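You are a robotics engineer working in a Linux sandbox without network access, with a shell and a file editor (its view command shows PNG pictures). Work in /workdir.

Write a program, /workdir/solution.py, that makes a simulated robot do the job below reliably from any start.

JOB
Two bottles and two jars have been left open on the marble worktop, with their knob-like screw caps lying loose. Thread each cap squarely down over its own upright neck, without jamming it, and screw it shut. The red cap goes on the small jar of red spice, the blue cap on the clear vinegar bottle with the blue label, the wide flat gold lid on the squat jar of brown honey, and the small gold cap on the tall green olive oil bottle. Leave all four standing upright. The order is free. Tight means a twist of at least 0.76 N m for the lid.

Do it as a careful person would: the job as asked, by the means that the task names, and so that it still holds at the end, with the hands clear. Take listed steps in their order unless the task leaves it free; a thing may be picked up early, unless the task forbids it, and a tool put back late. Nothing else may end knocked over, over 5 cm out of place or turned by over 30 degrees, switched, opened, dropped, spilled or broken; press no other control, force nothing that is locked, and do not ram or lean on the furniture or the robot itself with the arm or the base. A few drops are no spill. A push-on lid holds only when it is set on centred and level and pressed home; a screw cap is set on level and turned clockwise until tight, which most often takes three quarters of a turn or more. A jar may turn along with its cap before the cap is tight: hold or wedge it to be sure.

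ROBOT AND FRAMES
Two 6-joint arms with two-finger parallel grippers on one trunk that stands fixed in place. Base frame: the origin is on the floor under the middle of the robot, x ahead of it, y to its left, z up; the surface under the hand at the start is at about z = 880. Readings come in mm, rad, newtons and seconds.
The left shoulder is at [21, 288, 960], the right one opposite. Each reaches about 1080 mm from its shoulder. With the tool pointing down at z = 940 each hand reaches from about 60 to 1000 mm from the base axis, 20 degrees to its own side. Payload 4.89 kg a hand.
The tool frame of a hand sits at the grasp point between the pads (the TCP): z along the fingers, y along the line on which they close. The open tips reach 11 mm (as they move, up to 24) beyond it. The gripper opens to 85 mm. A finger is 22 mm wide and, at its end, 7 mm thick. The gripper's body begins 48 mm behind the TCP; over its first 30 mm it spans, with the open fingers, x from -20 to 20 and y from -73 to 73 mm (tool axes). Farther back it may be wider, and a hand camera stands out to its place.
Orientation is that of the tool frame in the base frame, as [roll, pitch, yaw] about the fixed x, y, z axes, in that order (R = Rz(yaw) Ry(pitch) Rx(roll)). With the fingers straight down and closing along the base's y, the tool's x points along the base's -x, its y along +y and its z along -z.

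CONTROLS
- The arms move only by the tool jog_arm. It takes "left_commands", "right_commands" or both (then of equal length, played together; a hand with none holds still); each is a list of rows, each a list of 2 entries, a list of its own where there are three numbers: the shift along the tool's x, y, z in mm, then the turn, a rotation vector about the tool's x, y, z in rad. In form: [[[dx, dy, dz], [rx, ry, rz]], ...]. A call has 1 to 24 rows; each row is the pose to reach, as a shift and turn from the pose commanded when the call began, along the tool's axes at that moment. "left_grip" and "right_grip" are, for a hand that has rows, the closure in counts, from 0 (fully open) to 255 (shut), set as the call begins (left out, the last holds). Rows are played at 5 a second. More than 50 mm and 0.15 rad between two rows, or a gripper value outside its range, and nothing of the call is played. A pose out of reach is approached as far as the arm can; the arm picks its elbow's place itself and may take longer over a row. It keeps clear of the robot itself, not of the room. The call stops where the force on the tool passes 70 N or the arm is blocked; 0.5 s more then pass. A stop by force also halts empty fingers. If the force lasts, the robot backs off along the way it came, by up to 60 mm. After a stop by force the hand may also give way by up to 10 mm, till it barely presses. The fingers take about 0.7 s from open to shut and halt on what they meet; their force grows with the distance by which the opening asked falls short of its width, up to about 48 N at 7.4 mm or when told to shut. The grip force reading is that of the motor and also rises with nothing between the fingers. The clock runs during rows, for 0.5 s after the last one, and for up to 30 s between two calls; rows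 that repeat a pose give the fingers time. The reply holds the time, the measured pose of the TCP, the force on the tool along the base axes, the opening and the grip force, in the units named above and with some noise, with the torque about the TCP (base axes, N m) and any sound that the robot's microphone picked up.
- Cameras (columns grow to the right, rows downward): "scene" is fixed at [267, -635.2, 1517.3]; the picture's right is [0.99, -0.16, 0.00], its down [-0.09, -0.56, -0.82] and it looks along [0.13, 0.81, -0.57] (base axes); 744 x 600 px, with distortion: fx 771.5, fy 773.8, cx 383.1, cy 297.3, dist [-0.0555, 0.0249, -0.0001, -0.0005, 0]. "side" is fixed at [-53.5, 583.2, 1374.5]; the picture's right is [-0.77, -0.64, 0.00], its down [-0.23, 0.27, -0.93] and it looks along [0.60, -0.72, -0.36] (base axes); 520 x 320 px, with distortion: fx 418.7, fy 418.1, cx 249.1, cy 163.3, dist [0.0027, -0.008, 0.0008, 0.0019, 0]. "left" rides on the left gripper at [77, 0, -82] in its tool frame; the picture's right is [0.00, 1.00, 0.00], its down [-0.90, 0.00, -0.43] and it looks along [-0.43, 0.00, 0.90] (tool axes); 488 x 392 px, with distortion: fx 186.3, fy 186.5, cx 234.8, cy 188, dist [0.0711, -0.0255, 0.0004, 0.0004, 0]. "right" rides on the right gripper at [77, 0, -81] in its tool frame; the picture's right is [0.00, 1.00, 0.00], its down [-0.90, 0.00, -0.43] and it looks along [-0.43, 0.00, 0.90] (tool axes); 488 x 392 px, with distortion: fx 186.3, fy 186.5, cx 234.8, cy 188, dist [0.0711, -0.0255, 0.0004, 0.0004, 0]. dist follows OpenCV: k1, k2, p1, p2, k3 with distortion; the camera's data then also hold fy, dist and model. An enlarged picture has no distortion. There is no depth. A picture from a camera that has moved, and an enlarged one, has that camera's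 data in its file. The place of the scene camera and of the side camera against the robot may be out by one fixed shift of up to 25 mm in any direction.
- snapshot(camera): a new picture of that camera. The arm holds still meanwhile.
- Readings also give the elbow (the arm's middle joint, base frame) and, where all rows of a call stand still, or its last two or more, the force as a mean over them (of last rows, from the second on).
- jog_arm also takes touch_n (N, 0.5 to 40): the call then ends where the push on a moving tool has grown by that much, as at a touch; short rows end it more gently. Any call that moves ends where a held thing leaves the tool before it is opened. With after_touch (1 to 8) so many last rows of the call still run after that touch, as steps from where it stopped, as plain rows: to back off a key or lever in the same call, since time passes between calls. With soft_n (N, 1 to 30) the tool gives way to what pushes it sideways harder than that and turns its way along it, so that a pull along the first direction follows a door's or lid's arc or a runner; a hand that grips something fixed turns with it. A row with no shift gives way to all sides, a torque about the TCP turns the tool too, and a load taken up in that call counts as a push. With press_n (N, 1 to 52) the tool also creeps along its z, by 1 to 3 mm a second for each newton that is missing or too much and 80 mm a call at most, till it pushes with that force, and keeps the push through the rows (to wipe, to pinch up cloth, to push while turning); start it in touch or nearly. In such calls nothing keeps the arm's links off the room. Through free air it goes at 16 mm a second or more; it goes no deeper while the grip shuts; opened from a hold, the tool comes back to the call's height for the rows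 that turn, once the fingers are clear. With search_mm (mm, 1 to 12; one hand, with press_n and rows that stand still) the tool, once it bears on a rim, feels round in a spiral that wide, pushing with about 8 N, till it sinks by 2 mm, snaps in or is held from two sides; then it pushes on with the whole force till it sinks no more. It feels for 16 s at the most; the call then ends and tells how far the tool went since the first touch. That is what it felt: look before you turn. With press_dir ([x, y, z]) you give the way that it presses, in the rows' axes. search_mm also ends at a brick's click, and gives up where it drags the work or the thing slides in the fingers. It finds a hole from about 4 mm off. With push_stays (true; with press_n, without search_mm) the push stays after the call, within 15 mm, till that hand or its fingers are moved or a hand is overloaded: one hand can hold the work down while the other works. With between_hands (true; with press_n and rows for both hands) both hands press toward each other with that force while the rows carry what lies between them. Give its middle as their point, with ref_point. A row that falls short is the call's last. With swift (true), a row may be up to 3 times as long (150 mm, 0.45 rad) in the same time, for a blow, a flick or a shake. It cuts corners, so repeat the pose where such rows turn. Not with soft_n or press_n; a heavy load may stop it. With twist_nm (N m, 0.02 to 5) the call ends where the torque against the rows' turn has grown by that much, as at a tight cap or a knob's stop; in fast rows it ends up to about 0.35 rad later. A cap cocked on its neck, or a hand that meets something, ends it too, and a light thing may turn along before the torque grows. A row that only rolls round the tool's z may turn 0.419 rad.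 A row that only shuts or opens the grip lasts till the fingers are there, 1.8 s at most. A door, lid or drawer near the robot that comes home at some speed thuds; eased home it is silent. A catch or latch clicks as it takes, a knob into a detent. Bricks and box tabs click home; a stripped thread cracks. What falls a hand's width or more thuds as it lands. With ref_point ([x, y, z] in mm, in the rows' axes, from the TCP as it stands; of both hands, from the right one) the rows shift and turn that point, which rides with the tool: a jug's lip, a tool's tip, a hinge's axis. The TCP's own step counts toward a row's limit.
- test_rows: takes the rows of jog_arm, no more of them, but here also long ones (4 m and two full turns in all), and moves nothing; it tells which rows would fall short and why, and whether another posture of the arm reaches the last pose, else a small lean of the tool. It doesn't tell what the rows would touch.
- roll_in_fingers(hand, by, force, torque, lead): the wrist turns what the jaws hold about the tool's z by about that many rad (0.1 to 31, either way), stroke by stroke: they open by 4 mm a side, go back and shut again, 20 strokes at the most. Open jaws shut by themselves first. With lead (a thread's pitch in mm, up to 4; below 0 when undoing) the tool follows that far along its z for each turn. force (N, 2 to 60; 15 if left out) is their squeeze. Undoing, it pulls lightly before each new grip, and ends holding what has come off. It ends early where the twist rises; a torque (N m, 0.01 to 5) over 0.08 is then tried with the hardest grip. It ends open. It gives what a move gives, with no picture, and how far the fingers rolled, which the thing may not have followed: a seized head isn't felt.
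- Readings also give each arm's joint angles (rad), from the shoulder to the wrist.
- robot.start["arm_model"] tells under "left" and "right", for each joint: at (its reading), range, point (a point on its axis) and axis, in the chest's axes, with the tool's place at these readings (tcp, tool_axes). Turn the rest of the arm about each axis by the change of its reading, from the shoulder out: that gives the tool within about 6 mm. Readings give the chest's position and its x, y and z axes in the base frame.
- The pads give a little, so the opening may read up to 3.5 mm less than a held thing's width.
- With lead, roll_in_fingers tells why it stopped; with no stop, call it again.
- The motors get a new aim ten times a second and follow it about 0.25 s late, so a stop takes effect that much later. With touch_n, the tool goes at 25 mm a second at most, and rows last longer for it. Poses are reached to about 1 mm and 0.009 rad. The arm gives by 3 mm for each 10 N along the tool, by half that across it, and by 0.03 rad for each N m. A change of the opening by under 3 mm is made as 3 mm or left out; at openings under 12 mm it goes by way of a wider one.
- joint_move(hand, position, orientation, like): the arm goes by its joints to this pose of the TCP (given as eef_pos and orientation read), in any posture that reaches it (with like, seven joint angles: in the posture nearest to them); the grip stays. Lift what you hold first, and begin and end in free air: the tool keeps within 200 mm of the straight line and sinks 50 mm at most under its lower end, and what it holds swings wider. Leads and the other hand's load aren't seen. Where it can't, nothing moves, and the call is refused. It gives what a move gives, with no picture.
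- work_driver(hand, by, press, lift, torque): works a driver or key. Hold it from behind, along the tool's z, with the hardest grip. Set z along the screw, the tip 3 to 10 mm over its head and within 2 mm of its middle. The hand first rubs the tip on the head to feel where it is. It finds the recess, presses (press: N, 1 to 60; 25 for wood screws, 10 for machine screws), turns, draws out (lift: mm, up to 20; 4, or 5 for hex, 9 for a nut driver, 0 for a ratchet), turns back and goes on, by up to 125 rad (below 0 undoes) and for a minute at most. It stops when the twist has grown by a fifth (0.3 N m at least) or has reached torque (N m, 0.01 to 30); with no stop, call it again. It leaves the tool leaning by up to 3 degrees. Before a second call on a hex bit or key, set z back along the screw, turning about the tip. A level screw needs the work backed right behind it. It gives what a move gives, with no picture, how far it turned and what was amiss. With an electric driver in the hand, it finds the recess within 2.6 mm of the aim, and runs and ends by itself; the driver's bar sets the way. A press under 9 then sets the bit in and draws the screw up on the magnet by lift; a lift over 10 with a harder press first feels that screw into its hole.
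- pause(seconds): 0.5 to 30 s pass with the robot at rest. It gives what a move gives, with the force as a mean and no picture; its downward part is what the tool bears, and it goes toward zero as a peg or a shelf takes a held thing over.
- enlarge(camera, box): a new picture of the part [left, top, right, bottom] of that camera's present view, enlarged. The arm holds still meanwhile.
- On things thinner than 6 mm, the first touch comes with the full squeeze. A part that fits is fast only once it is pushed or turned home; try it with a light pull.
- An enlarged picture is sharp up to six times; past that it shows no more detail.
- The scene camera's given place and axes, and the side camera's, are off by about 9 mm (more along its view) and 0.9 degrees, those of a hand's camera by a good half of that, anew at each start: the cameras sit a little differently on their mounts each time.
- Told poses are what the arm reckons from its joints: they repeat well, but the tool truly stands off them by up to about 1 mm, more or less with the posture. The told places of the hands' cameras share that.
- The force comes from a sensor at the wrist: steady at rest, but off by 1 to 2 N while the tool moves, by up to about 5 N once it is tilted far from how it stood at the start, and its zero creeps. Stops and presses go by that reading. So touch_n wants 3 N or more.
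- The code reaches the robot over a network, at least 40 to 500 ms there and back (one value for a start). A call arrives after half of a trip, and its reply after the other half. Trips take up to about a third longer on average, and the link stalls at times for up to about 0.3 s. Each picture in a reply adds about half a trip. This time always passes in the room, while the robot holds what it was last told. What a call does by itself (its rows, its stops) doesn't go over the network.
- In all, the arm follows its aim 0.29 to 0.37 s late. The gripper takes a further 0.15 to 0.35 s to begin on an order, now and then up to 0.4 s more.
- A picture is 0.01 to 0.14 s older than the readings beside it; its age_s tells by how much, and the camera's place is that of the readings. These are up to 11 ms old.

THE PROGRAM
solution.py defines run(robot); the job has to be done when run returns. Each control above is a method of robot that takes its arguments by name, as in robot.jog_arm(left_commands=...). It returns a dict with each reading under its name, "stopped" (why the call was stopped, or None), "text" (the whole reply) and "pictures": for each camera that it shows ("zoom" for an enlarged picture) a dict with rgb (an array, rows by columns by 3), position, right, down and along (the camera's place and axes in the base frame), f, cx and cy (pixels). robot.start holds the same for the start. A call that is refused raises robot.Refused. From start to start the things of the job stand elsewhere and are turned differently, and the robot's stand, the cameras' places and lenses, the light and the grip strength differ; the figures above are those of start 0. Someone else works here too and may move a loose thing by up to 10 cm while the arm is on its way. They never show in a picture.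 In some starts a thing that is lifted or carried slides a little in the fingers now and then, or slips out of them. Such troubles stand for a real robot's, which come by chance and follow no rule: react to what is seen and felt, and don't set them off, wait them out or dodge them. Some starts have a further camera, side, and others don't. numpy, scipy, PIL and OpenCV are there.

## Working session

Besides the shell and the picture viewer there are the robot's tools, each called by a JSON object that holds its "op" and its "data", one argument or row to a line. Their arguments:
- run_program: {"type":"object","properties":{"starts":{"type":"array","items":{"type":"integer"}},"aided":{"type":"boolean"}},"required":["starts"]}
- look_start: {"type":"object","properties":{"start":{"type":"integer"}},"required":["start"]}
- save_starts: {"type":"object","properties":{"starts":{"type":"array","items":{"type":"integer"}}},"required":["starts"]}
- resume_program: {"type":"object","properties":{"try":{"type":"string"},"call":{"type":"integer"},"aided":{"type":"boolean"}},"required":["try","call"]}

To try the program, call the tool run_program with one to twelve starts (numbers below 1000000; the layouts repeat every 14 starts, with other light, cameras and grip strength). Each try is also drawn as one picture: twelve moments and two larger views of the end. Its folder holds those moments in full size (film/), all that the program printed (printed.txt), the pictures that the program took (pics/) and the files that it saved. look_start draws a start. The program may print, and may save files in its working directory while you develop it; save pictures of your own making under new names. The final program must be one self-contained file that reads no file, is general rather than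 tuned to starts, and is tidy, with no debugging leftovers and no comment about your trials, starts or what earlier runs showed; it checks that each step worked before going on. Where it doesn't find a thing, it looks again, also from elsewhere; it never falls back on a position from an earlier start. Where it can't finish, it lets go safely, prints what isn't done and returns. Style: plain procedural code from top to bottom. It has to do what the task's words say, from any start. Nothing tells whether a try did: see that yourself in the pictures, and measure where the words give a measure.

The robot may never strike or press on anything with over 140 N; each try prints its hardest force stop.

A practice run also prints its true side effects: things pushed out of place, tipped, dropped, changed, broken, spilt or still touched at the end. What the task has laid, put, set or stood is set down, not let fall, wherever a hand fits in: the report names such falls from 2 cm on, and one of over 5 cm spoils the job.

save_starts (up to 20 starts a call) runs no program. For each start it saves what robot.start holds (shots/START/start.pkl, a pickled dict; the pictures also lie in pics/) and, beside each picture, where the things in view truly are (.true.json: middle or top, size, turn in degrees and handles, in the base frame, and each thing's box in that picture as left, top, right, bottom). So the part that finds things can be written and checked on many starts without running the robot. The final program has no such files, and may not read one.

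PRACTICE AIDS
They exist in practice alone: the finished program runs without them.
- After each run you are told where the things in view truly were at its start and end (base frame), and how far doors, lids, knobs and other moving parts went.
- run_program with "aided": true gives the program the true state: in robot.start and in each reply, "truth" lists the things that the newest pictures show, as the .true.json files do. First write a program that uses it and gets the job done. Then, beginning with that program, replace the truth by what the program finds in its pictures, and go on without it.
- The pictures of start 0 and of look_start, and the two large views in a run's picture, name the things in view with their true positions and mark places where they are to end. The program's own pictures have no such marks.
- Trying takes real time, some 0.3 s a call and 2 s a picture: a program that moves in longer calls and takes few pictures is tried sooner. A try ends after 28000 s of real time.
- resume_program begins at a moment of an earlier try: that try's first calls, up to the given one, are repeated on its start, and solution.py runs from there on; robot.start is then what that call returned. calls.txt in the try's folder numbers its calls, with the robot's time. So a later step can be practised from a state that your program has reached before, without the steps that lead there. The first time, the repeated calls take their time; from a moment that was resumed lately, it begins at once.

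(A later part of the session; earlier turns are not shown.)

```bash
cd /workdir/dev && ls -la . src && cat src/a_head.py src/b_geom.py src/c_move.py
```

```text
.:
total 140
drwxr-xr-x 3 agent agent 4096 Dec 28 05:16 .
drwxr-xr-x 8 agent agent 4096 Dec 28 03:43 ..
-rw-r--r-- 1 agent agent 1442 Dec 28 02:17 base.py
-rw-r--r-- 1 agent agent  471 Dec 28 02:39 brief.py
-rwxr-xr-x 1 agent agent   55 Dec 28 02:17 build.sh
-rw-r--r-- 1 agent agent 2037 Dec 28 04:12 dbg.py
-rw-r--r-- 1 agent agent  879 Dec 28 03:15 det.py
-rw-r--r-- 1 agent agent 1204 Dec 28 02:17 e1.py
-rw-r--r-- 1 agent agent  969 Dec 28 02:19 e2.py
-rw-r--r-- 1 agent agent 1487 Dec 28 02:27 e3.py
-rw-r--r-- 1 agent agent 1102 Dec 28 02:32 e4.py
-rw-r--r-- 1 agent agent  510 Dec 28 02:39 e5.py
-rw-r--r-- 1 agent agent 3417 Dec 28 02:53 e6.py
-rw-r--r-- 1 agent agent  575 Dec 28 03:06 e7.py
-rw-r--r-- 1 agent agent 1714 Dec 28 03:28 e8.py
-rw-r--r-- 1 agent agent 1341 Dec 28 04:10 e9.py
-rw-r--r-- 1 agent agent 3542 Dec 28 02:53 kin.py
-rwxr-xr-x 1 agent agent  236 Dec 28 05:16 lg.sh
-rwxr-xr-x 1 agent agent  139 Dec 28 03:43 mk.sh
-rw-r--r-- 1 agent agent 2621 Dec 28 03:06 mot0.py
-rw-r--r-- 1 agent agent 1595 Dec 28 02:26 plan0.py
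-rw-r--r-- 1 agent agent  437 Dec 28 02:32 sheet.py
drwxr-xr-x 2 agent agent 4096 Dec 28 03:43 src
-rw-r--r-- 1 agent agent 1101 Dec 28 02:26 t1.py
-rw-r--r-- 1 agent agent 1855 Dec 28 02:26 t2.py
-rw-r--r-- 1 agent agent 1088 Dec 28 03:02 t3.py
-rw-r--r-- 1 agent agent 3440 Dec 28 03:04 t4.py
-rw-r--r-- 1 agent agent  691 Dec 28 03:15 t5.py
-rw-r--r-- 1 agent agent 2383 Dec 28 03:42 t6.py
-rw-r--r-- 1 agent agent  963 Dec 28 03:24 t7.py
-rw-r--r-- 1 agent agent 1723 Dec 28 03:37 t8.py
-rw-r--r-- 1 agent agent  480 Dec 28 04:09 t9.py
-rw-r--r-- 1 agent agent 1010 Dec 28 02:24 v2.py
-rw-r--r-- 1 agent agent 5226 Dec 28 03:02 vis.py

src:
total 76
drwxr-xr-x 2 agent agent  4096 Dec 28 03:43 .
drwxr-xr-x 3 agent agent  4096 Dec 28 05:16 ..
-rw-r--r-- 1 agent agent  2688 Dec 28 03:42 a_head.py
-rw-r--r-- 1 agent agent  6425 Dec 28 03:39 b_geom.py
-rw-r--r-- 1 agent agent  9431 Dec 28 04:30 c_move.py
-rw-r--r-- 1 agent agent 11629 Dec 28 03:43 d_see.py
-rw-r--r-- 1 agent agent  9231 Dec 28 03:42 e_plan.py
-rw-r--r-- 1 agent agent  4480 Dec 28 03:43 f_look.py
-rw-r--r-- 1 agent agent 11979 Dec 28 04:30 g_steps.py
"""Screw four loose caps onto their bottles and jars.

One hand holds the vessel from the side while the other sets the cap on from above and turns it tight.
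Lengths are in mm and angles in rad, in the base frame; heights in the tables are above the worktop.
"""
import itertools

import cv2
import numpy as np
from scipy.optimize import least_squares
from scipy.signal import fftconvolve
from scipy.spatial.distance import cdist
from scipy.spatial.transform import Rotation

# outline: (radius, height) of stacked cylinders; rings: radii of the round edges seen from above;
# patches: (height, radius, share) of discs in which at least that share shows the thing's colour.
VESSELS = {
    'vinegar bottle': dict(cap='blue cap', width=66, height=233, outline=[(33, 160), (26, 185), (17, 233)],
                           grips=(75, 100, 125), rings=(9, 17), colour='blue', patches=[(213, 20, 0.1)]),
    'spice jar': dict(cap='red cap', width=43, height=100, outline=[(22, 82), (19, 100)],
                      grips=(48, 56), rings=(11, 19), colour='red', patches=[(50, 16, 0.6), (80, 16, 0.6)]),
    'oil bottle': dict(cap='small gold cap', width=62, height=288, outline=[(40, 210), (28, 228), (16, 288)],
                       grips=(90, 125, 160), rings=(9, 17), colour='green',
                       patches=[(120, 28, 0.3), (200, 28, 0.3)]),
    'honey jar': dict(cap='gold lid', width=70, height=96, outline=[(35, 78), (29, 96)],
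                      grips=(48, 56), rings=(19, 30), colour='brown', patches=[(50, 24, 0.6), (80, 24, 0.6)]),
}
CAPS = {
    'blue cap': dict(width=32, height=18, depth=14, rings=(12, 19), colour='blue'),
    'red cap': dict(width=39, height=18, depth=14, rings=(15, 22), colour='red'),
    'gold lid': dict(width=60, height=14, depth=11, rings=(22, 33), colour='gold'),
    'small gold cap': dict(width=33, height=20, depth=16, rings=(12, 19), colour='gold'),
}
THINGS = {**VESSELS, **CAPS}
TIGHT = 0.76
WORKTOP = 880.0

HANDS = ('left', 'right')
OTHER = {'left': 'right', 'right': 'left'}
SIDE = {'left': 1, 'right': -1}
UP = np.array([0.0, 0.0, 1.0])
DOWN = np.diag([-1.0, 1.0, -1.0])
STILL = [[0, 0, 0], [0, 0, 0]]

# The left arm; the right one is its mirror image.
ARM_FOOT = np.array([60.0, 420.0, 960.0])
JOINT_LOW = np.array([-2.9, -1.6, 0.25, -1.1, -2.85, -2.98])
JOINT_HIGH = np.array([2.9, 1.9, 2.8, 4.7, 2.85, 2.98])
ASIDE = np.array([-0.75, -0.28, 1.28, 1.0, np.pi / 2, -0.75])
AHEAD = np.array([-0.07, -0.26, 1.33, 1.07, np.pi / 2, -0.07])
ROLLS, ROLL_STEP = 42, 0.14
MAST = (-70, 0, 40, 2000)
FINGER_BALLS = 46
CAMERA_PLACE = np.array([77.0, 0.0, -81.0])
CAMERA_AXES = Rotation.from_euler('zy', [np.pi / 2, -0.4445]).as_matrix()


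# ---------------------------------------------------------------- the robot's shape

def turn(axis, angle):
    return Rotation.from_euler(axis, angle).as_matrix()


def forward(hand, q):
    """For rows of joint angles: the tool's places and axes, and balls that cover the arm."""
    q1, q2, q3, q4, q5, q6 = np.atleast_2d(q).T[:, :, None]
    out = np.hstack([np.cos(q1), -np.sin(q1), 0 * q1])
    side = np.cross(UP, out)
    shoulder = ARM_FOOT - 138 * side
    upper_end = shoulder + 425 * (np.sin(q2) * out + np.cos(q2) * UP)
    elbow = upper_end + 131 * side
    wrist1 = elbow + 392 * (np.sin(q2 + q3) * out + np.cos(q2 + q3) * UP)
    wrist2 = wrist1 - 127 * side
    pitch = q2 + q3 - q4
    link = np.cos(pitch) * out - np.sin(pitch) * UP
    wrist3 = wrist2 + 100 * link
    z = -np.cos(q5) * side - np.sin(q5) * np.cross(link, side)
    x = -np.cos(q6) * link + np.sin(q6) * np.cross(z, link)
    rods = [((shoulder + upper_end) / 2, upper_end, 56, 4), (upper_end - 15 * side, elbow + 10 * side, 64, 3),
            (elbow, wrist1, 46, 9), (wrist1 + 20 * side, wrist2, 46, 4), (wrist2 - 20 * link, wrist3, 46, 4),
            (wrist3 - 20 * z, wrist3 + 115 * z, 42, 6)]
    centres = np.concatenate([np.linspace(a, b, n, axis=1) for a, b, _, n in rods], 1)
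    radii = np.concatenate([np.full(n, r) for _, _, r, n in rods])
    mirror = np.array([1, SIDE[hand], 1])
    axes = np.stack([x * mirror, np.cross(z * mirror, x * mirror), z * mirror], -1)
    return (wrist3 + 242 * z) * mirror, axes, centres * mirror, radii


def inverse(hand, places, axes, flip=1):
    """Joint angles for tool poses, with the wrist bent one way or the other; nan where out of reach."""
    mirror = np.array([1, SIDE[hand], 1])
    places = np.atleast_2d(places) * mirror
    axes = np.broadcast_to(axes, (len(places), 3, 3))
    x, z = axes[:, :, 0] * mirror, axes[:, :, 2] * mirror
    wrist3 = places - 242 * z - ARM_FOOT
    with np.errstate(invalid='ignore'):
        q1 = -np.arctan2(wrist3[:, 1], wrist3[:, 0]) - np.arcsin(134 / np.hypot(wrist3[:, 0], wrist3[:, 1]))
        out = np.stack([np.cos(q1), -np.sin(q1), 0 * q1], -1)
        q5 = flip * np.arccos(-np.vecdot(z, np.cross(UP, out)))
        pitch = np.arctan2(-flip * np.vecdot(z, out), -flip * z[:, 2])
        link = np.cos(pitch)[:, None] * out - np.sin(pitch)[:, None] * UP
        wrist2 = wrist3 - 100 * link
        reach, rise = np.vecdot(wrist2, out), wrist2[:, 2]
        q3 = np.arccos((reach ** 2 + rise ** 2 - 425 ** 2 - 392 ** 2) / (2 * 425 * 392))
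    q2 = np.arctan2(reach, rise) - np.arctan2(392 * np.sin(q3), 425 + 392 * np.cos(q3))
    q4 = (q2 + q3 - pitch + 1.3) % (2 * np.pi) - 1.3
    q6 = np.arctan2(np.vecdot(x, np.cross(z, link)), -np.vecdot(x, link))
    q = np.stack([q1, q2, q3, q4, q5, q6], -1)
    q[~np.all((q > JOINT_LOW) & (q < JOINT_HIGH), -1) | (np.abs(q5) < 0.3)] = np.nan
    return q


def tip_reach(gap):
    """How far the finger tips reach beyond the TCP at this opening."""
    return np.sqrt(57 ** 2 - (gap / 2 - 6) ** 2) - 32.6


def hand_balls(gap):
    """Balls (x, y, z, radius) in the tool frame that cover the fingers, then the body and the camera."""
    half, tip = gap / 2, tip_reach(gap)
    fingers, body = [], [(79, 0, -96, 22), (55, 0, -112, 10)]
    for s in (-1, 1):
        fingers += [(x, s * (half + 3.5), tip - 3.5, 4) for x in (-8, 0, 8)]
        fingers += [(x, s * (half + 6.5), tip - d, 7) for x in (-5, 5) for d in (12, 23, 34)]
        for x in (-10, 10):
            fingers += [(x, s * y, z, 11) for y, z in np.linspace([half + 21, tip - 50], [58, -60 - 0.28 * gap], 4)]
            fingers += [(x, s * y, z, 11) for y, z in np.linspace([half + 8, tip - 47], [16, -64], 3)]
        body += [(0, s * 12, -67, 21), (0, s * 26, -83, 20), (-43, s * 6, -91, 13), (-43, s * 6, -107, 13)]
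    body += [(26 * np.cos(a), 26 * np.sin(a), -110, 14) for a in np.arange(8) * np.pi / 4]
    return np.array(fingers + body)


def arm_balls(hand, q, gap):
    """Centres (poses x balls x 3) and radii of the balls that cover a hand and then its arm."""
    places, axes, centres, radii = forward(hand, q)
    balls = hand_balls(gap)
    hand_centres = places[:, None] + balls[:, :3] @ axes.transpose(0, 2, 1)
    return np.concatenate([hand_centres, centres], 1), np.concatenate([balls[:, 3], radii])


def posts_of(state, names):
    """Upright cylinders (x, y, radius, top) that cover these things."""
    posts = []
    for name in names:
        thing = THINGS[name]
        outline = thing.get('outline', [(thing['width'] / 2, thing['height'])])
        if name in state['capped']:
            outline = outline + [(CAPS[thing['cap']]['width'] / 2, thing['height'] + 8)]
        posts += [(*state['place'][name], radius, state['table'] + top) for radius, top in outline]
    return posts


def posts_around(state, but=()):
    return posts_of(state, [name for name in state['place'] if name not in but]) + [MAST]


def gap_to_posts(balls, posts):
    """For each pose, the least distance between the balls and the posts; -inf for one out of reach."""
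    centres, radii = balls
    gaps = np.full(centres.shape[:-1], np.inf)
    for x, y, radius, top in posts:
        beside = np.hypot(centres[..., 0] - x, centres[..., 1] - y) - radius
        above = centres[..., 2] - top
        outside = np.hypot(np.maximum(beside, 0), np.maximum(above, 0))
        gaps = np.minimum(gaps, outside + np.minimum(np.maximum(beside, above), 0) - radii)
    return np.nan_to_num(gaps.min(-1), nan=-np.inf)


def gap_to_level(balls, near_x, z):
    """For each pose, how far the balls keep out of the space beyond near_x and under z."""
    centres, radii = balls
    return (np.maximum(near_x - centres[..., 0], centres[..., 2] - z) - radii).min(-1)


def gap_to_arm(balls, other):
    """For each pose, the least distance between the balls and those of the other arm in one pose."""
    centres, radii = balls
    gaps = (cdist(centres.reshape(-1, 3), other[0][0]) - other[1]).min(-1).reshape(centres.shape[:-1]) - radii
    return np.nan_to_num(gaps.min(-1), nan=-np.inf)


def gap_to_own_arm(balls):
    """For each pose, the least distance between a hand and its own upper arm and forearm."""
    centres, radii = balls
    hand, arm = np.s_[:-30], np.s_[-30:-14]
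    gaps = np.linalg.norm(centres[:, hand, None] - centres[:, None, arm], axis=-1) - radii[hand, None] - radii[arm]
    return gaps.min((1, 2))


# ---------------------------------------------------------------- moving

def pose_of(state, hand):
    now = state['now']
    return np.array(now[hand + '_eef_pos'], float), turn('xyz', now[hand + '_orientation'])


def joints_of(state, hand):
    return np.delete(np.array(state['now'][hand + '_joint angles'], float), 2)


def opening_of(state, hand):
    return float(np.clip(state['now'][hand + '_finger_gap'], 0, 85))


def twist_of(state, hand):
    return state['now'][hand + '_wrist_torque'][2]


def standing_balls(state, hand):
    return arm_balls(hand, joints_of(state, hand), opening_of(state, hand))


def room_for(state, hand, q, but=(), gap=None):
    """For each row of joint angles, the distance to the things and (less a margin) to the other arm."""
    balls = arm_balls(hand, q, opening_of(state, hand) if gap is None else gap)
    return np.minimum(gap_to_posts(balls, posts_around(state, but)),
                      gap_to_arm(balls, standing_balls(state, OTHER[hand])))


def row_to(start, place, axes):
    return [(start[1].T @ (place - start[0])).tolist(), Rotation.from_matrix(start[1].T @ axes).as_rotvec().tolist()]


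def play(state, paths, **options):
    """Run each hand through its list of poses. Returns why the robot stopped early, or None."""
    count = max(len(poses) for poses in paths.values())
    paths = {hand: poses + poses[-1:] * (count - len(poses)) for hand, poses in paths.items()}
    for first in range(0, count, 21):
        rows = {hand + '_commands': [row_to(state['aim'][hand], *pose) for pose in poses[first:first + 21]]
                for hand, poses in paths.items()}
        state['now'] = now = state['robot'].jog_arm(**rows, **options)
        short = 'out of reach' in now['text']
        for hand, poses in paths.items():
            state['aim'][hand] = poses[first:first + 21][-1]
            if now['stopped'] or short or 'press_n' in options:
                place, axes = pose_of(state, hand)
                load = now[hand + '_force'][2] if 'press_n' in options else 0
                state['aim'][hand] = (place - 0.3 * load * UP, axes)
        if short:
            raise RuntimeError('an arm fell short of its pose')
        if now['stopped']:
            return now['stopped']
    return None


def line(start, end, step=45.0, swivel=0.14):
    """Poses along a straight line, no more than a step or a swivel apart."""
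    spin = Rotation.from_matrix(start[1].T @ end[1]).as_rotvec()
    count = int(max(np.linalg.norm(end[0] - start[0]) / step, np.linalg.norm(spin) / swivel)) + 1
    return [(start[0] + (end[0] - start[0]) * t, start[1] @ Rotation.from_rotvec(spin * t).as_matrix())
            for t in np.arange(1, count + 1) / count]


def glide(state, hand, place, axes, step=45.0, **options):
    """Move straight to a pose. Only with touch_n may the move be stopped; then it tells so."""
    poses = line(state['aim'][hand], (place, axes), step)
    stopped = play(state, {hand: poses + poses[-1:]}, **options)
    if stopped and 'touch_n' not in options:
        raise RuntimeError(f'the {hand} hand was stopped on its way')
    return stopped


def settle(state, hand, place, axes):
    """Take out what is left between the measured pose and the wanted one."""
    for _ in range(3):
        measured = pose_of(state, hand)
        shift, spin = row_to(measured, place, axes)
        if np.linalg.norm(shift) < 0.6 and np.linalg.norm(spin[:2]) < 0.007:
            break
        state['aim'][hand] = measured
        glide(state, hand, place, axes)
    state['aim'][hand] = (place, axes)


def counts(gap):
    return int(np.clip(255 * (1 - gap / 85), 0, 255))


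def grip(state, hand, gap):
    play(state, {hand: [state['aim'][hand]]}, **{hand + '_grip': counts(gap)})
    return opening_of(state, hand)


def crossing(hand, start, end):
    """Poses along a straight line, with the hand rolled the way round that the last joint allows."""
    ends = np.vstack([inverse(hand, *start), inverse(hand, *end)])
    if np.isnan(ends).any():
        raise RuntimeError(f'the {hand} hand cannot reach its pose')
    change = ends[1] - ends[0]
    spin = max(abs(change[5] - change[0]), np.abs(change[1:5]).max() / 2,
               Rotation.from_matrix(start[1].T @ end[1]).magnitude())
    count = int(max(np.linalg.norm(end[0] - start[0]) / 45, spin / 0.13)) + 2
    axes = forward(hand, np.linspace(*ends, count))[1]
    return list(zip(np.linspace(start[0], end[0], count)[1:], axes[1:]))


def travel(state, hand, place, axes, but=(), gap=None):
    """Take a hand that points down to a pose: up as far as needed, across, and down."""
    start = state['aim'][hand]
    ends = np.vstack([inverse(hand, *start), inverse(hand, place, axes)])
    near = np.linalg.norm(place[:2] - start[0][:2]) < 15 and abs(ends[1, 5] - ends[0, 5]) < 0.2
    margin = min(room_for(state, hand, ends, but).min() - 3, 25) if near else 25
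    for height in state['table'] + np.arange(0 if near else 100, 460, 20):
        over_start, over_end = [(np.append(p[:2], max(p[2], height)), a) for p, a in (start, (place, axes))]
        if np.isnan(inverse(hand, *over_start)).any() or np.isnan(inverse(hand, *over_end)).any():
            break
        across = crossing(hand, over_start, over_end)
        dense = [pose for a, b in zip([over_start] + across, across) for pose in line(a, b, 15, 0.1)]
        if room_for(state, hand, inverse(hand, *map(np.array, zip(*dense))), but).min() >= margin:
            up = line(start, over_start) + [over_start] if height > start[0][2] else []
            down = [over_end] + line(over_end, (place, axes), 35) if height > place[2] else []
            options = {} if gap is None else {hand + '_grip': counts(gap)}
            if play(state, {hand: up + across + down + [(place, axes)] * 2}, **options):
                raise RuntimeError(f'the {hand} hand was stopped on its way')
            return
    raise RuntimeError(f'there is no clear way for the {hand} hand')


def swing_route(state, hand, start, goal, other):
    """Joint waypoints that keep an arm high over the worktop and clear of the things and the other arm, if any."""
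    posts = posts_around(state)
    margin = min(25, gap_to_posts(arm_balls(hand, [start, goal], 85), posts).min() - 2)

    def clear(a, b, spacing=0.04):
        if a[4] * b[4] < 0 and abs(b[4] - a[4]) < 0.7 * np.abs(b - a).max():
            return False
        balls = arm_balls(hand, np.linspace(a, b, 2 + int(np.abs(b - a).max() / spacing)), 85)
        return (gap_to_level(balls, 230, state['table'] + 170).min() > 0 and gap_to_posts(balls, posts).min() > margin
                and gap_to_own_arm(balls).min() > 5 and gap_to_arm(balls, other).min() > 30)

    if clear(start, goal):
        return [start, goal]
    random = np.random.default_rng(0)
    for spread in np.linspace(0.15, 1.2, 1500 if clear(start, start) and clear(goal, goal) else 0):
        shares = np.sort(random.uniform(0.1, 0.9, (random.integers(1, 3), 1)), 0)
        vias = start + shares * (goal - start) + spread * random.normal(size=(len(shares), 6)) * [.6, .6, .6, 1, 1, 1]
        route = [start, *vias, goal]
        if np.all((vias > JOINT_LOW) & (vias < JOINT_HIGH)) and np.abs(vias[:, 4]).min() > 0.3:
            if all(clear(a, b, spacing) for spacing in (0.4, 0.04) for a, b in zip(route, route[1:])):
                return route
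    return []


def legs_of(route):
    """Waypoints close together along a route; a wrist that bends over does so in one short leg."""
    waypoints = []
    for a, b in zip(route, route[1:]):
        cuts = [0, 1]
        if a[4] * b[4] < 0:
            cuts = sorted(cuts + [(bend - a[4]) / (b[4] - a[4]) for bend in (-0.29, 0.29)])
        for low, high in zip(cuts, cuts[1:]):
            shares = np.linspace(low, high, 2 + int(np.abs(b - a).max() * (high - low) / 0.7))[1:]
            waypoints += [a + (b - a) * share for share in shares]
    return [q for q in waypoints if abs(q[4]) > 0.28]


def swing(state, hand, goal):
    """Move an arm by its joints to any posture high over the worktop."""
    start, other = joints_of(state, hand), standing_balls(state, OTHER[hand])
    route = swing_route(state, hand, start, goal, other) or swing_route(state, hand, goal, start, other)[::-1]
    if not route:
        raise RuntimeError(f'there is no clear way for the {hand} arm')
    for q in legs_of(route):
        print('DBG leg', hand, joints_of(state, hand).round(2), q.round(2))
        places, axes = forward(hand, q)[:2]
        state['now'] = state['robot'].joint_move(
            hand=hand, position=places[0].tolist(), like=np.insert(q, 2, 0).tolist(),
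            orientation=Rotation.from_matrix(axes[0]).as_euler('xyz').tolist())
        state['aim'][hand] = (places[0], axes[0])
        if state['now']['stopped'] or np.abs(joints_of(state, hand) - q).max() > 0.3:
            state['aim'][hand] = pose_of(state, hand)
            raise RuntimeError(f'the {hand} arm was stopped on its way')


def points_down(state, hand):
    return joints_of(state, hand)[4] > 0 and pose_of(state, hand)[1][2, 2] < -0.89


def rest(state, hand, posture=ASIDE):
    """Take an arm out of the way, high on its own side."""
    places, axes = forward(hand, posture)[:2]
    if not points_down(state, hand):
        swing(state, hand, posture)
    elif np.abs(joints_of(state, hand) - posture).max() > 0.03:
        travel(state, hand, places[0], axes[0])
```

```bash
cd /workdir/dev && cat src/d_see.py src/e_plan.py
```

```text
# ---------------------------------------------------------------- seeing

def picture(state, hand, zoom, middle):
    """An enlarged picture round a direction (tool axes), with the camera's place as seen from the TCP."""
    whole = state['robot'].start['pictures'][hand]
    height, width = whole['rgb'].shape[:2]
    ray = np.asarray(middle, float) @ CAMERA_AXES
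    half = np.array([width, height]) / (2 * zoom)
    centre = np.clip(whole['f'] * ray[:2] / ray[2] + [whole['cx'], whole['cy']], half, [width, height] - half)
    box = np.concatenate([centre - half, centre + half])
    view = dict(state['robot'].enlarge(camera=hand, box=box.tolist())['pictures']['zoom'])
    view['axes'] = Rotation.from_matrix(np.column_stack([view['right'], view['down'], view['along']])).as_matrix()
    view['position'] = pose_of(state, hand)[0] + view['axes'] @ CAMERA_AXES.T @ CAMERA_PLACE
    view['hand'] = hand
    DBG_view(state, view)
    return view


def mounted(view, mount):
    """The camera's true place and axes, given how it sits on its mount (shift and turn)."""
    return view['position'] + view['axes'] @ mount[:3], view['axes'] @ Rotation.from_rotvec(mount[3:6]).as_matrix()


def project(view, mount, points):
    centre, axes = mounted(view, mount)
    local = (points - centre) @ axes
    return view['f'] * local[..., :2] / np.maximum(local[..., 2:], 1e-3) + [view['cx'], view['cy']]


def unproject(view, mount, pixels, z):
    centre, axes = mounted(view, mount)
    rays = (pixels - [view['cx'], view['cy']]) / view['f'] @ axes[:, :2].T + axes[:, 2]
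    return centre + rays * (z - centre[2]) / rays[..., 2:]


def seen_from_above(view, mount, image, xs, ys, z):
    """An image of this view laid onto the level z; nan outside the picture and where the fingers may be."""
    image = image.astype(np.float32)
    image[max(int(view['cy'] + 0.12 * view['f']), 0):] = np.nan
    points = np.stack(np.broadcast_arrays(xs[:, None], ys[None, :], z), -1)
    pixels = np.clip(project(view, mount, points), -9, 9999).astype(np.float32)
    return cv2.remap(image, pixels, None, cv2.INTER_LINEAR, borderValue=(np.nan,) * 4)


def matches(a, b, reach, half=14):
    """Rows (i, j in a, i, j in b) of patches of grain that two maps share."""
    found = []
    margin = half + reach
    for i, j in itertools.product(*(range(margin, n - margin, 16) for n in a.shape)):
        window = np.s_[i - half:i + half + 1, j - half:j + half + 1]
        if not (np.isfinite(a[i, j] + b[i, j]) and 0.004 < a[window].std() < 0.1 and np.isfinite(b[window]).all()):
            continue
        around = np.nan_to_num(b[i - margin:i + margin + 1, j - margin:j + margin + 1])
        score = cv2.matchTemplate(around, a[window], cv2.TM_CCOEFF_NORMED)
        u, v = np.unravel_index(score.argmax(), score.shape)
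        if score[u, v] > 0.65 and 0 < u < 2 * reach and 0 < v < 2 * reach:
            s = score[u - 1:u + 2, v - 1:v + 2]
            mixed = (s[0, 2] + s[2, 0] - s[2, 2] - s[0, 0]) / 4
            bend = [[2 * s[1, 1] - s[2, 1] - s[0, 1], mixed], [mixed, 2 * s[1, 1] - s[1, 2] - s[1, 0]]]
            if np.linalg.eigvalsh(bend)[0] > 0.02:
                du, dv = np.linalg.solve(bend, [(s[2, 1] - s[0, 1]) / 2, (s[1, 2] - s[1, 0]) / 2])
                found.append([i, j, i + u + du - reach, j + v + dv - reach])
    return np.reshape(found, (-1, 4))


def fit_mount(views):
    """The camera's shift and turn on its mount, and the worktop's rise, that make the marble's grain agree."""
    cell = 1.5
    xs, ys = np.arange(180, 850, cell), np.arange(-700, 700, cell)
    spread = np.array([6, 6, 6, 0.01, 0.01, 0.01, 3])
    mount = np.zeros(7)
    for reach, scales in ((30, (4, 1)), (5, (0.7,))):
        z = WORKTOP + mount[6]
        grains = []
        for view in views:
            flat = seen_from_above(view, mount, np.log(view['rgb'].mean(2) + 10), xs, ys, z)
            grains.append(cv2.GaussianBlur(flat, (5, 5), 0.8) - cv2.GaussianBlur(flat, (17, 17), 4))
        pairs = []
        for i, j in itertools.combinations(range(len(views)), 2):
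            found = matches(grains[i], grains[j], reach) * cell + [xs[0], ys[0]] * 2
            pairs.append([(views[k], project(views[k], mount, np.insert(ends, 2, z, axis=1)))
                          for k, ends in ((i, found[:, :2]), (j, found[:, 2:]))])

        def misfit(guess):
            ends = [[unproject(view, guess, pixels, WORKTOP + guess[6]) for view, pixels in pair] for pair in pairs]
            return np.concatenate([(a - b)[:, :2].ravel() for a, b in ends] + [guess / spread])

        for scale in scales:
            fit = least_squares(misfit, mount, loss='cauchy', f_scale=scale, x_scale=spread)
            mount = fit.x
    print('DBG mount', mount.round(4), len(fit.fun) // 2, np.median(np.abs(fit.fun)))
    return mount if np.sum(np.abs(fit.fun) < 1) > 200 else None


def ramp(x, zero, one):
    return np.clip((x - zero) / (one - zero), 0, 1)


def white_of(views):
    """The colour of the marble's brighter half, which stands for white."""
    pixels = np.concatenate([view['rgb'][::4, ::4].reshape(-1, 3) for view in views]).astype(float)
    return np.median(pixels[pixels.sum(1) >= np.median(pixels.sum(1))], 0)


def colour_map(view, colour):
    """How much each pixel looks like this colour, from 0 to 1."""
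    balanced = cv2.GaussianBlur(view['rgb'], (3, 3), 0.7) / white_of([view])
    h, s, v = cv2.split(cv2.cvtColor(balanced.astype(np.float32), cv2.COLOR_RGB2HSV))
    middle, half, soft = {'red': (2, 14, 5), 'gold': (49, 10, 5), 'blue': (222, 16, 10), 'green': (105, 35, 12),
                          'brown': (5, 25, 20)}[colour]
    hue = ramp(np.abs((h - middle + 180) % 360 - 180), half + soft, half)
    if colour == 'red':
        return hue * ramp(s, 0.3, 0.5) * ramp(v, 0.45, 0.65)
    if colour == 'green':
        return hue * ramp(s, 0.08, 0.22) * ramp(v, 0.05, 0.15)
    if colour == 'brown':
        return (0.3 + 0.7 * hue * ramp(s, 0.08, 0.25)) * ramp(v, 0.5, 0.3)
    return hue * (ramp(s, 0.25, 0.45) if colour == 'gold' else ramp(s, 0.12, 0.35)) * ramp(v, 0.2, 0.35)


def ring_kernel(inner, outer, cell):
    """Offsets from the middle as complex numbers, and which of them lie between two radii."""
    steps = np.arange(-int(outer / cell), int(outer / cell) + 1) * cell
    offsets = steps[:, None] + 1j * steps[None, :]
    return offsets, (np.abs(offsets) >= inner) & (np.abs(offsets) <= outer)


def edge_field(view, mount, xs, ys, z):
    """Edges on the level z as complex numbers: twice the angle of their normal, and a strength up to 1."""
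    flat = cv2.GaussianBlur(seen_from_above(view, mount, np.log(view['rgb'] + 25.0), xs, ys, z), (5, 5), 1.1)
    along_x, along_y = np.nan_to_num(np.gradient(flat, axis=(0, 1)))
    field = ((along_x + 1j * along_y) ** 2).sum(2)
    return field / (np.abs(field) + 0.02 ** 2), np.isfinite(flat[..., 0])


def ring_search(state, views, xy, z, rings, reach, cell):
    """The place within reach of xy round which edges on the level z run in rings, and how well (up to 1)."""
    offsets, inside = ring_kernel(*rings, cell)
    rim = len(offsets) // 2
    span = np.arange(-rim - int(reach / cell), rim + int(reach / cell) + 1) * cell
    fields, seen = zip(*(edge_field(view, state['mount'][view['hand']], xy[0] + span, xy[1] + span, z)
                         for view in views))
    field = np.sum(fields, 0)
    support = np.maximum(fftconvolve(np.sum(seen, 0), inside, 'valid'), inside.sum() * min(len(views), 2))
    score = fftconvolve(field, inside * np.exp(-2j * np.angle(offsets)), 'valid').real / support
    u, v = np.unravel_index(score.argmax(), score.shape)
    centre = complex(span[u + rim], span[v + rim])

    strong = np.abs(field) > 0.4
    points = (span[:, None] + 1j * span[None, :])[strong]
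    normals = np.exp(0.5j * np.angle(field[strong]))
    across = np.column_stack([-normals.imag, normals.real])
    for tolerance in (3, 2, 1.5, 1, 1, 1):
        arms = points - centre
        miss = (arms * normals.conj()).imag
        weight = (np.abs(arms) > rings[0]) * (np.abs(arms) < rings[1]) * np.abs(field[strong]) ** 2
        weight = weight / (1 + (miss / tolerance) ** 2) ** 2
        centre += complex(*np.linalg.solve(across.T @ (across * weight[:, None]) + np.eye(2),
                                           across.T @ (weight * miss)))
    return xy + [centre.real, centre.imag], score[u, v]


def looks_of(state, name):
    """What shows of a thing from above: its top's height, its ring radii, its colour and coloured patches."""
    thing = THINGS[name]
    if name in VESSELS and name not in state['capped']:
        return thing['height'] - 4, thing['rings'], thing['colour'], thing['patches']
    cap = CAPS[thing.get('cap', name)]
    top = thing['height'] + (3 if name in VESSELS else -3)
    return top, cap['rings'], cap['colour'], [(top, 0.45 * cap['width'], 0.7)]


def colour_score(state, views, name, xs, ys):
    """For a grid of places, how well all views agree that the thing's colour is there."""
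    _, rings, colour, patches = looks_of(state, name)
    cell = xs[1] - xs[0]
    total, count = np.zeros((2, len(xs), len(ys)))
    for view in views:
        mask = cv2.GaussianBlur(colour_map(view, colour), (0, 0), view['f'] / 300)
        for height, radius, share in patches:
            flat = seen_from_above(view, state['mount'][view['hand']], mask, xs, ys, state['table'] + height)
            disc = ring_kernel(0, radius, cell)[1]
            seen = cv2.filter2D(np.isfinite(flat).astype(np.float32), -1, disc / disc.sum()) > 0.9
            found = np.minimum(cv2.filter2D(np.nan_to_num(flat), -1, disc / disc.sum()) / share, 1)
            if name in CAPS:
                border = ring_kernel(rings[1] + 2, rings[1] + 10, cell)[1]
                found *= ramp(cv2.filter2D(np.nan_to_num(flat), -1, border / border.sum()), 0.6, 0.1)
            total += seen * np.log(np.maximum(found, 0) + 0.1) / len(patches)
            count += seen / len(patches)
    return np.exp((total + 0.5 * np.log(0.1)) / (count + 0.5))


def find(state, views, name, found):
    """Where a thing stands, by its colour and its round top, apart from those found already; or None."""
    xs, ys = np.arange(200, 720, 4.0), np.arange(-620, 560, 4.0)
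    score = colour_score(state, views, name, xs, ys)
    for other, xy in found.items():
        apart = (THINGS[name]['width'] + THINGS[other]['width']) / 2 - 8
        score[np.hypot(xs[:, None] - xy[0], ys - xy[1]) < apart] = 0
    top, rings = looks_of(state, name)[:2]
    candidates = []
    for _ in range(4):
        u, v = np.unravel_index(score.argmax(), score.shape)
        xy, roundness = ring_search(state, views, np.array([xs[u], ys[v]]), state['table'] + top, rings,
                                    12 if name in CAPS else 24, 0.8)
        candidates.append(((score[u, v] - 0.1) * roundness, score[u, v], roundness, xy))
        score[np.hypot(xs[:, None] - xs[u], ys - ys[v]) < 30] = 0
    print('DBG find', name, ' '.join(f'{b:.2f}/{c:.2f}@{d[0]:.0f},{d[1]:.0f}' for a, b, c, d in candidates))
    _, colourful, roundness, xy = max(candidates, key=lambda candidate: candidate[0])
    return xy if colourful > 0.3 and roundness > 0.12 else None


def squareness(state, view, xy):
    """The direction that the faces of the square bottle point in, from the edges of its shoulder."""
    offsets, inside = ring_kernel(26, 40, 0.5)
    span = offsets[:, 0].real
    field = edge_field(view, state['mount'][view['hand']], xy[0] + span, xy[1] + span, state['table'] + 200)[0]
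    return np.angle(np.sum(field[inside] ** 2)) / 4


# ---------------------------------------------------------------- planning

def rolled(hand, place):
    """Joint angles and tool axes for all rolls of a hand that points down, in clockwise order."""
    q = np.vstack([inverse(hand, place, DOWN), inverse(hand, place, turn('z', 1.0) @ DOWN)])
    q = np.tile(q[np.argmax(np.isfinite(q[:, 0]))], (ROLLS, 1))
    q[:, 5] = -SIDE[hand] * ROLL_STEP * (np.arange(ROLLS) - (ROLLS - 1) / 2)
    return q, forward(hand, q)[1]


def column(state, place):
    """Places from this one straight up to over the tallest bottle."""
    return place + np.arange(0, max(state['table'] + 340 - place[2], 1), 25)[:, None] * UP


def room_by_roll(state, hand, place, gap, but):
    """Tool axes for all rolls at a place, and the room that the hand has there and on its way down."""
    axes = rolled(hand, place)[1]
    posts = posts_around(state, but)
    return axes, np.array([gap_to_posts(arm_balls(hand, inverse(hand, column(state, place), a), gap), posts).min()
                           for a in axes])


def plan_look(state, hand, name, roll):
    """The lowest pose, with the last joint near roll, that has the camera straight over a thing and room round it."""
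    top = state['table'] + looks_of(state, name)[0]
    camera = CAMERA_PLACE + CAMERA_AXES @ state['mount'][hand][:3]
    now = state['aim'][hand][1]
    rolls = [turn('z', a + np.arctan2(-now[1, 0], -now[0, 0])) @ DOWN for a in np.radians(np.arange(0, 360, 15))]
    options = []
    for distance, axes in itertools.product(range(165, 440, 30), rolls):
        place = np.append(state['place'][name], top + distance) - axes @ camera
        q = inverse(hand, place, axes)[0]
        if np.isfinite(q).all():
            options.append((distance + 25 * abs(q[5] - roll), place, axes))
    for _, place, axes in sorted(options, key=lambda option: option[0]):
        if room_for(state, hand, inverse(hand, column(state, place), axes)).min() > 25:
            return place, axes
    raise RuntimeError(f'there is no room to look at the {name}')


def cap_grip(state, cap, xy, bottom):
    """The TCP for fingers round a cap whose lower edge is that high over the worktop."""
    return np.append(xy, state['table'] + bottom + 3 + tip_reach(CAPS[cap]['width']))


def plan_pick(state, hand, cap):
    """The pose in which the open fingers have most room round a cap, and that room."""
    place = cap_grip(state, cap, state['place'][cap], 0)
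    axes, room = room_by_roll(state, hand, place, CAPS[cap]['width'] + 16, [cap])
    detour = np.nan_to_num(np.abs(rolled(hand, place)[0][:, 5] - joints_of(state, hand)[5]))
    best = np.argmax(np.minimum(room, 30) - detour)
    return place, axes[best], room[best]


def longest_run(good):
    """The slice of the longest run of true values."""
    edges = np.flatnonzero(np.diff(np.concatenate([[0], good, [0]]))).reshape(-1, 2)
    return slice(*max(edges, key=lambda run: run[1] - run[0], default=(0, 0)))


def holding_axes(heading, tilt, camera_up):
    z = np.array([np.cos(heading) * np.cos(tilt), np.sin(heading) * np.cos(tilt), -np.sin(tilt)])
    y = camera_up * np.array([np.sin(heading), -np.cos(heading), 0])
    return np.column_stack([np.cross(y, z), y, z])


def holding_places(state, name, axes, height):
    """The holding hand's TCP round a vessel, drawn back from it, and high over that."""
    width = VESSELS[name]['width']
    closed = np.append(state['place'][name], state['table'] + height) - (tip_reach(width) - 11) * axes[:, 2]
    back = closed - (width / 2 + 45) * axes[:, 2] * [1, 1, 0] / np.hypot(*axes[:2, 2])
    lowest = min(height - 60, height + 100 * axes[2, 0])
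    return closed, back, back + (215 - lowest) * UP


def side_holds(state, name, holder, gap):
    """The easiest ways for a hand to take a vessel from the side: (ease, tool axes, height, joint angles)."""
    vessel = VESSELS[name]
    posts, own = posts_around(state, [name, vessel['cap']]), posts_of(state, [name])
    headings = np.radians(np.arange(-80, 81, 10))
    if name == 'oil bottle':
        headings = [a for a in state['faces'] + np.arange(-2, 3) * np.pi / 2 if abs(a) < 1.75]
    holds = []
    for heading, tilt, camera_up, height, flip in itertools.product(
            headings, np.radians([4, 8, 13, 20, 30]), (1, -1), vessel['grips'], (-1, 1)):
        axes = holding_axes(heading, tilt, camera_up)
        closed, back, high = holding_places(state, name, axes, height)
        q = inverse(holder, np.vstack([np.linspace(closed, back, 5), np.linspace(back, high, 8)]), axes, flip)
        if np.isnan(q).any() or np.abs(np.diff(q, axis=0)).max() > 0.5 or np.abs(np.sin(q[:, 4])).min() < 0.4:
            continue
        centres, radii = balls = arm_balls(holder, q, gap)
        room = min(gap_to_posts(balls, posts).min(), 2 * gap_to_level(balls, 230, state['table']).min(),
                   gap_to_level(balls, state['place'][name][0] + 70, state['table'] + 175).min() + 20,
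                   gap_to_level((centres[-1], radii), 230, state['table'] + 175) + 7,
                   gap_to_posts((centres[:, FINGER_BALLS:], radii[FINGER_BALLS:]), own).min() + 10)
        if room > 8 and gap_to_own_arm(balls).min() > 10:
            holds.append((min(room, 20) - 3 * abs(heading) - 5 * tilt + 6 * abs(np.sin(q[0, 4])), axes, height, q))
    return sorted(holds, key=lambda hold: -hold[0])[:150]


def plans_for(state, name, capper):
    """Ways for one hand to turn a vessel's cap while the other holds the vessel, each with a score."""
    vessel, holder = VESSELS[name], OTHER[capper]
    cap = vessel['cap']
    pick_room = 20 if name in state['capped'] else min(plan_pick(state, capper, cap)[2], 20)
    place = cap_grip(state, cap, state['place'][name], vessel['height'] - CAPS[cap]['depth'])
    capper_room = room_by_roll(state, capper, place, CAPS[cap]['width'] + 12, [name, cap])[1]
    if pick_room < 5 or capper_room.max() < 12:
        return []
    capper_balls = [arm_balls(capper, rolled(capper, place + rise * UP)[0], CAPS[cap]['width'] + 12)
                    for rise in (0, 20, 45)]
    gap = min(85, vessel['width'] + 24)
    plans = []
    for ease, axes, height, q in side_holds(state, name, holder, gap):
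        holder_balls = arm_balls(holder, q[0], vessel['width'])
        between = np.min([gap_to_arm(balls, holder_balls) for balls in capper_balls], 0)
        run = longest_run((capper_room > 12) & (between > 8))
        if run.stop - run.start >= 8:
            score = ease + pick_room + 0.5 * min(run.stop - run.start, 22) + min(between[run].min(), 20)
            plans.append(dict(score=score, name=name, cap=cap, capper=capper, holder=holder, gap=gap, axes=axes,
                              height=height, way=q, rolls=run, ease=ease, between=between[run].min()))
    return plans


def plan_closing(state, name):
    """The best plan for a vessel in which the holder has a way past the waiting capper; None if there is none."""
    plans = [plan for capper in HANDS for plan in plans_for(state, name, capper)]
    for plan, wait in itertools.product(sorted(plans, key=lambda plan: -plan['score']), (AHEAD, ASIDE)):
        other = arm_balls(plan['capper'], wait, 85)
        descent = arm_balls(plan['holder'], plan['way'], 85)
        if gap_to_arm(descent, other).min() > 30 and swing_route(state, plan['holder'], ASIDE, plan['way'][-1], other):
            return dict(plan, wait=wait)
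    return None


def neck_grip(state, name, xy):
    """The TCP for fingers round a vessel's top, and their opening on the way there."""
    vessel = VESSELS[name]
    return cap_grip(state, vessel['cap'], xy, vessel['height'] - 16), CAPS[vessel['cap']]['width'] + 14


def plan_shift(state, crowded):
    """The vessel, hand, tool axes and new place, near its first one, that give a crowded thing most room."""
    def crowding(places):
        return sum(max(0, 180 - np.linalg.norm(places[name] - places[crowded])) ** 2 * vessel['height']
                   for name, vessel in VESSELS.items() if name != crowded)

    options = []
    for name, angle in itertools.product(VESSELS, np.radians(np.arange(110, 251, 20))):
        spot = state['first'][name] + 42 * np.array([np.cos(angle), np.sin(angle)])
        way = np.insert(np.linspace(state['place'][name], spot, 8), 2, state['table'], axis=1)[:, None]
        room = gap_to_posts((way, VESSELS[name]['outline'][0][0]), posts_around(state, [name]))
        gain = crowding(state['place']) - crowding({**state['place'], name: spot})
        if gain > 0 and room.min() > min(15, room[0] - 1) and spot[0] > state['front']:
            options.append((gain, name, spot))
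    for (_, name, spot), hand in itertools.product(sorted(options, key=lambda option: -option[0]), HANDS):
        place, gap = neck_grip(state, name, state['place'][name])
        axes, room = room_by_roll(state, hand, place, gap, [name])
        there = neck_grip(state, name, spot)[0]
        room = np.minimum(room, [room_for(state, hand, inverse(hand, column(state, there), a), [name], gap).min()
                                 for a in axes])
        if room.max() > 12:
            return name, hand, axes[room.argmax()], spot
    raise RuntimeError(f'no room can be made round the {crowded}')
```

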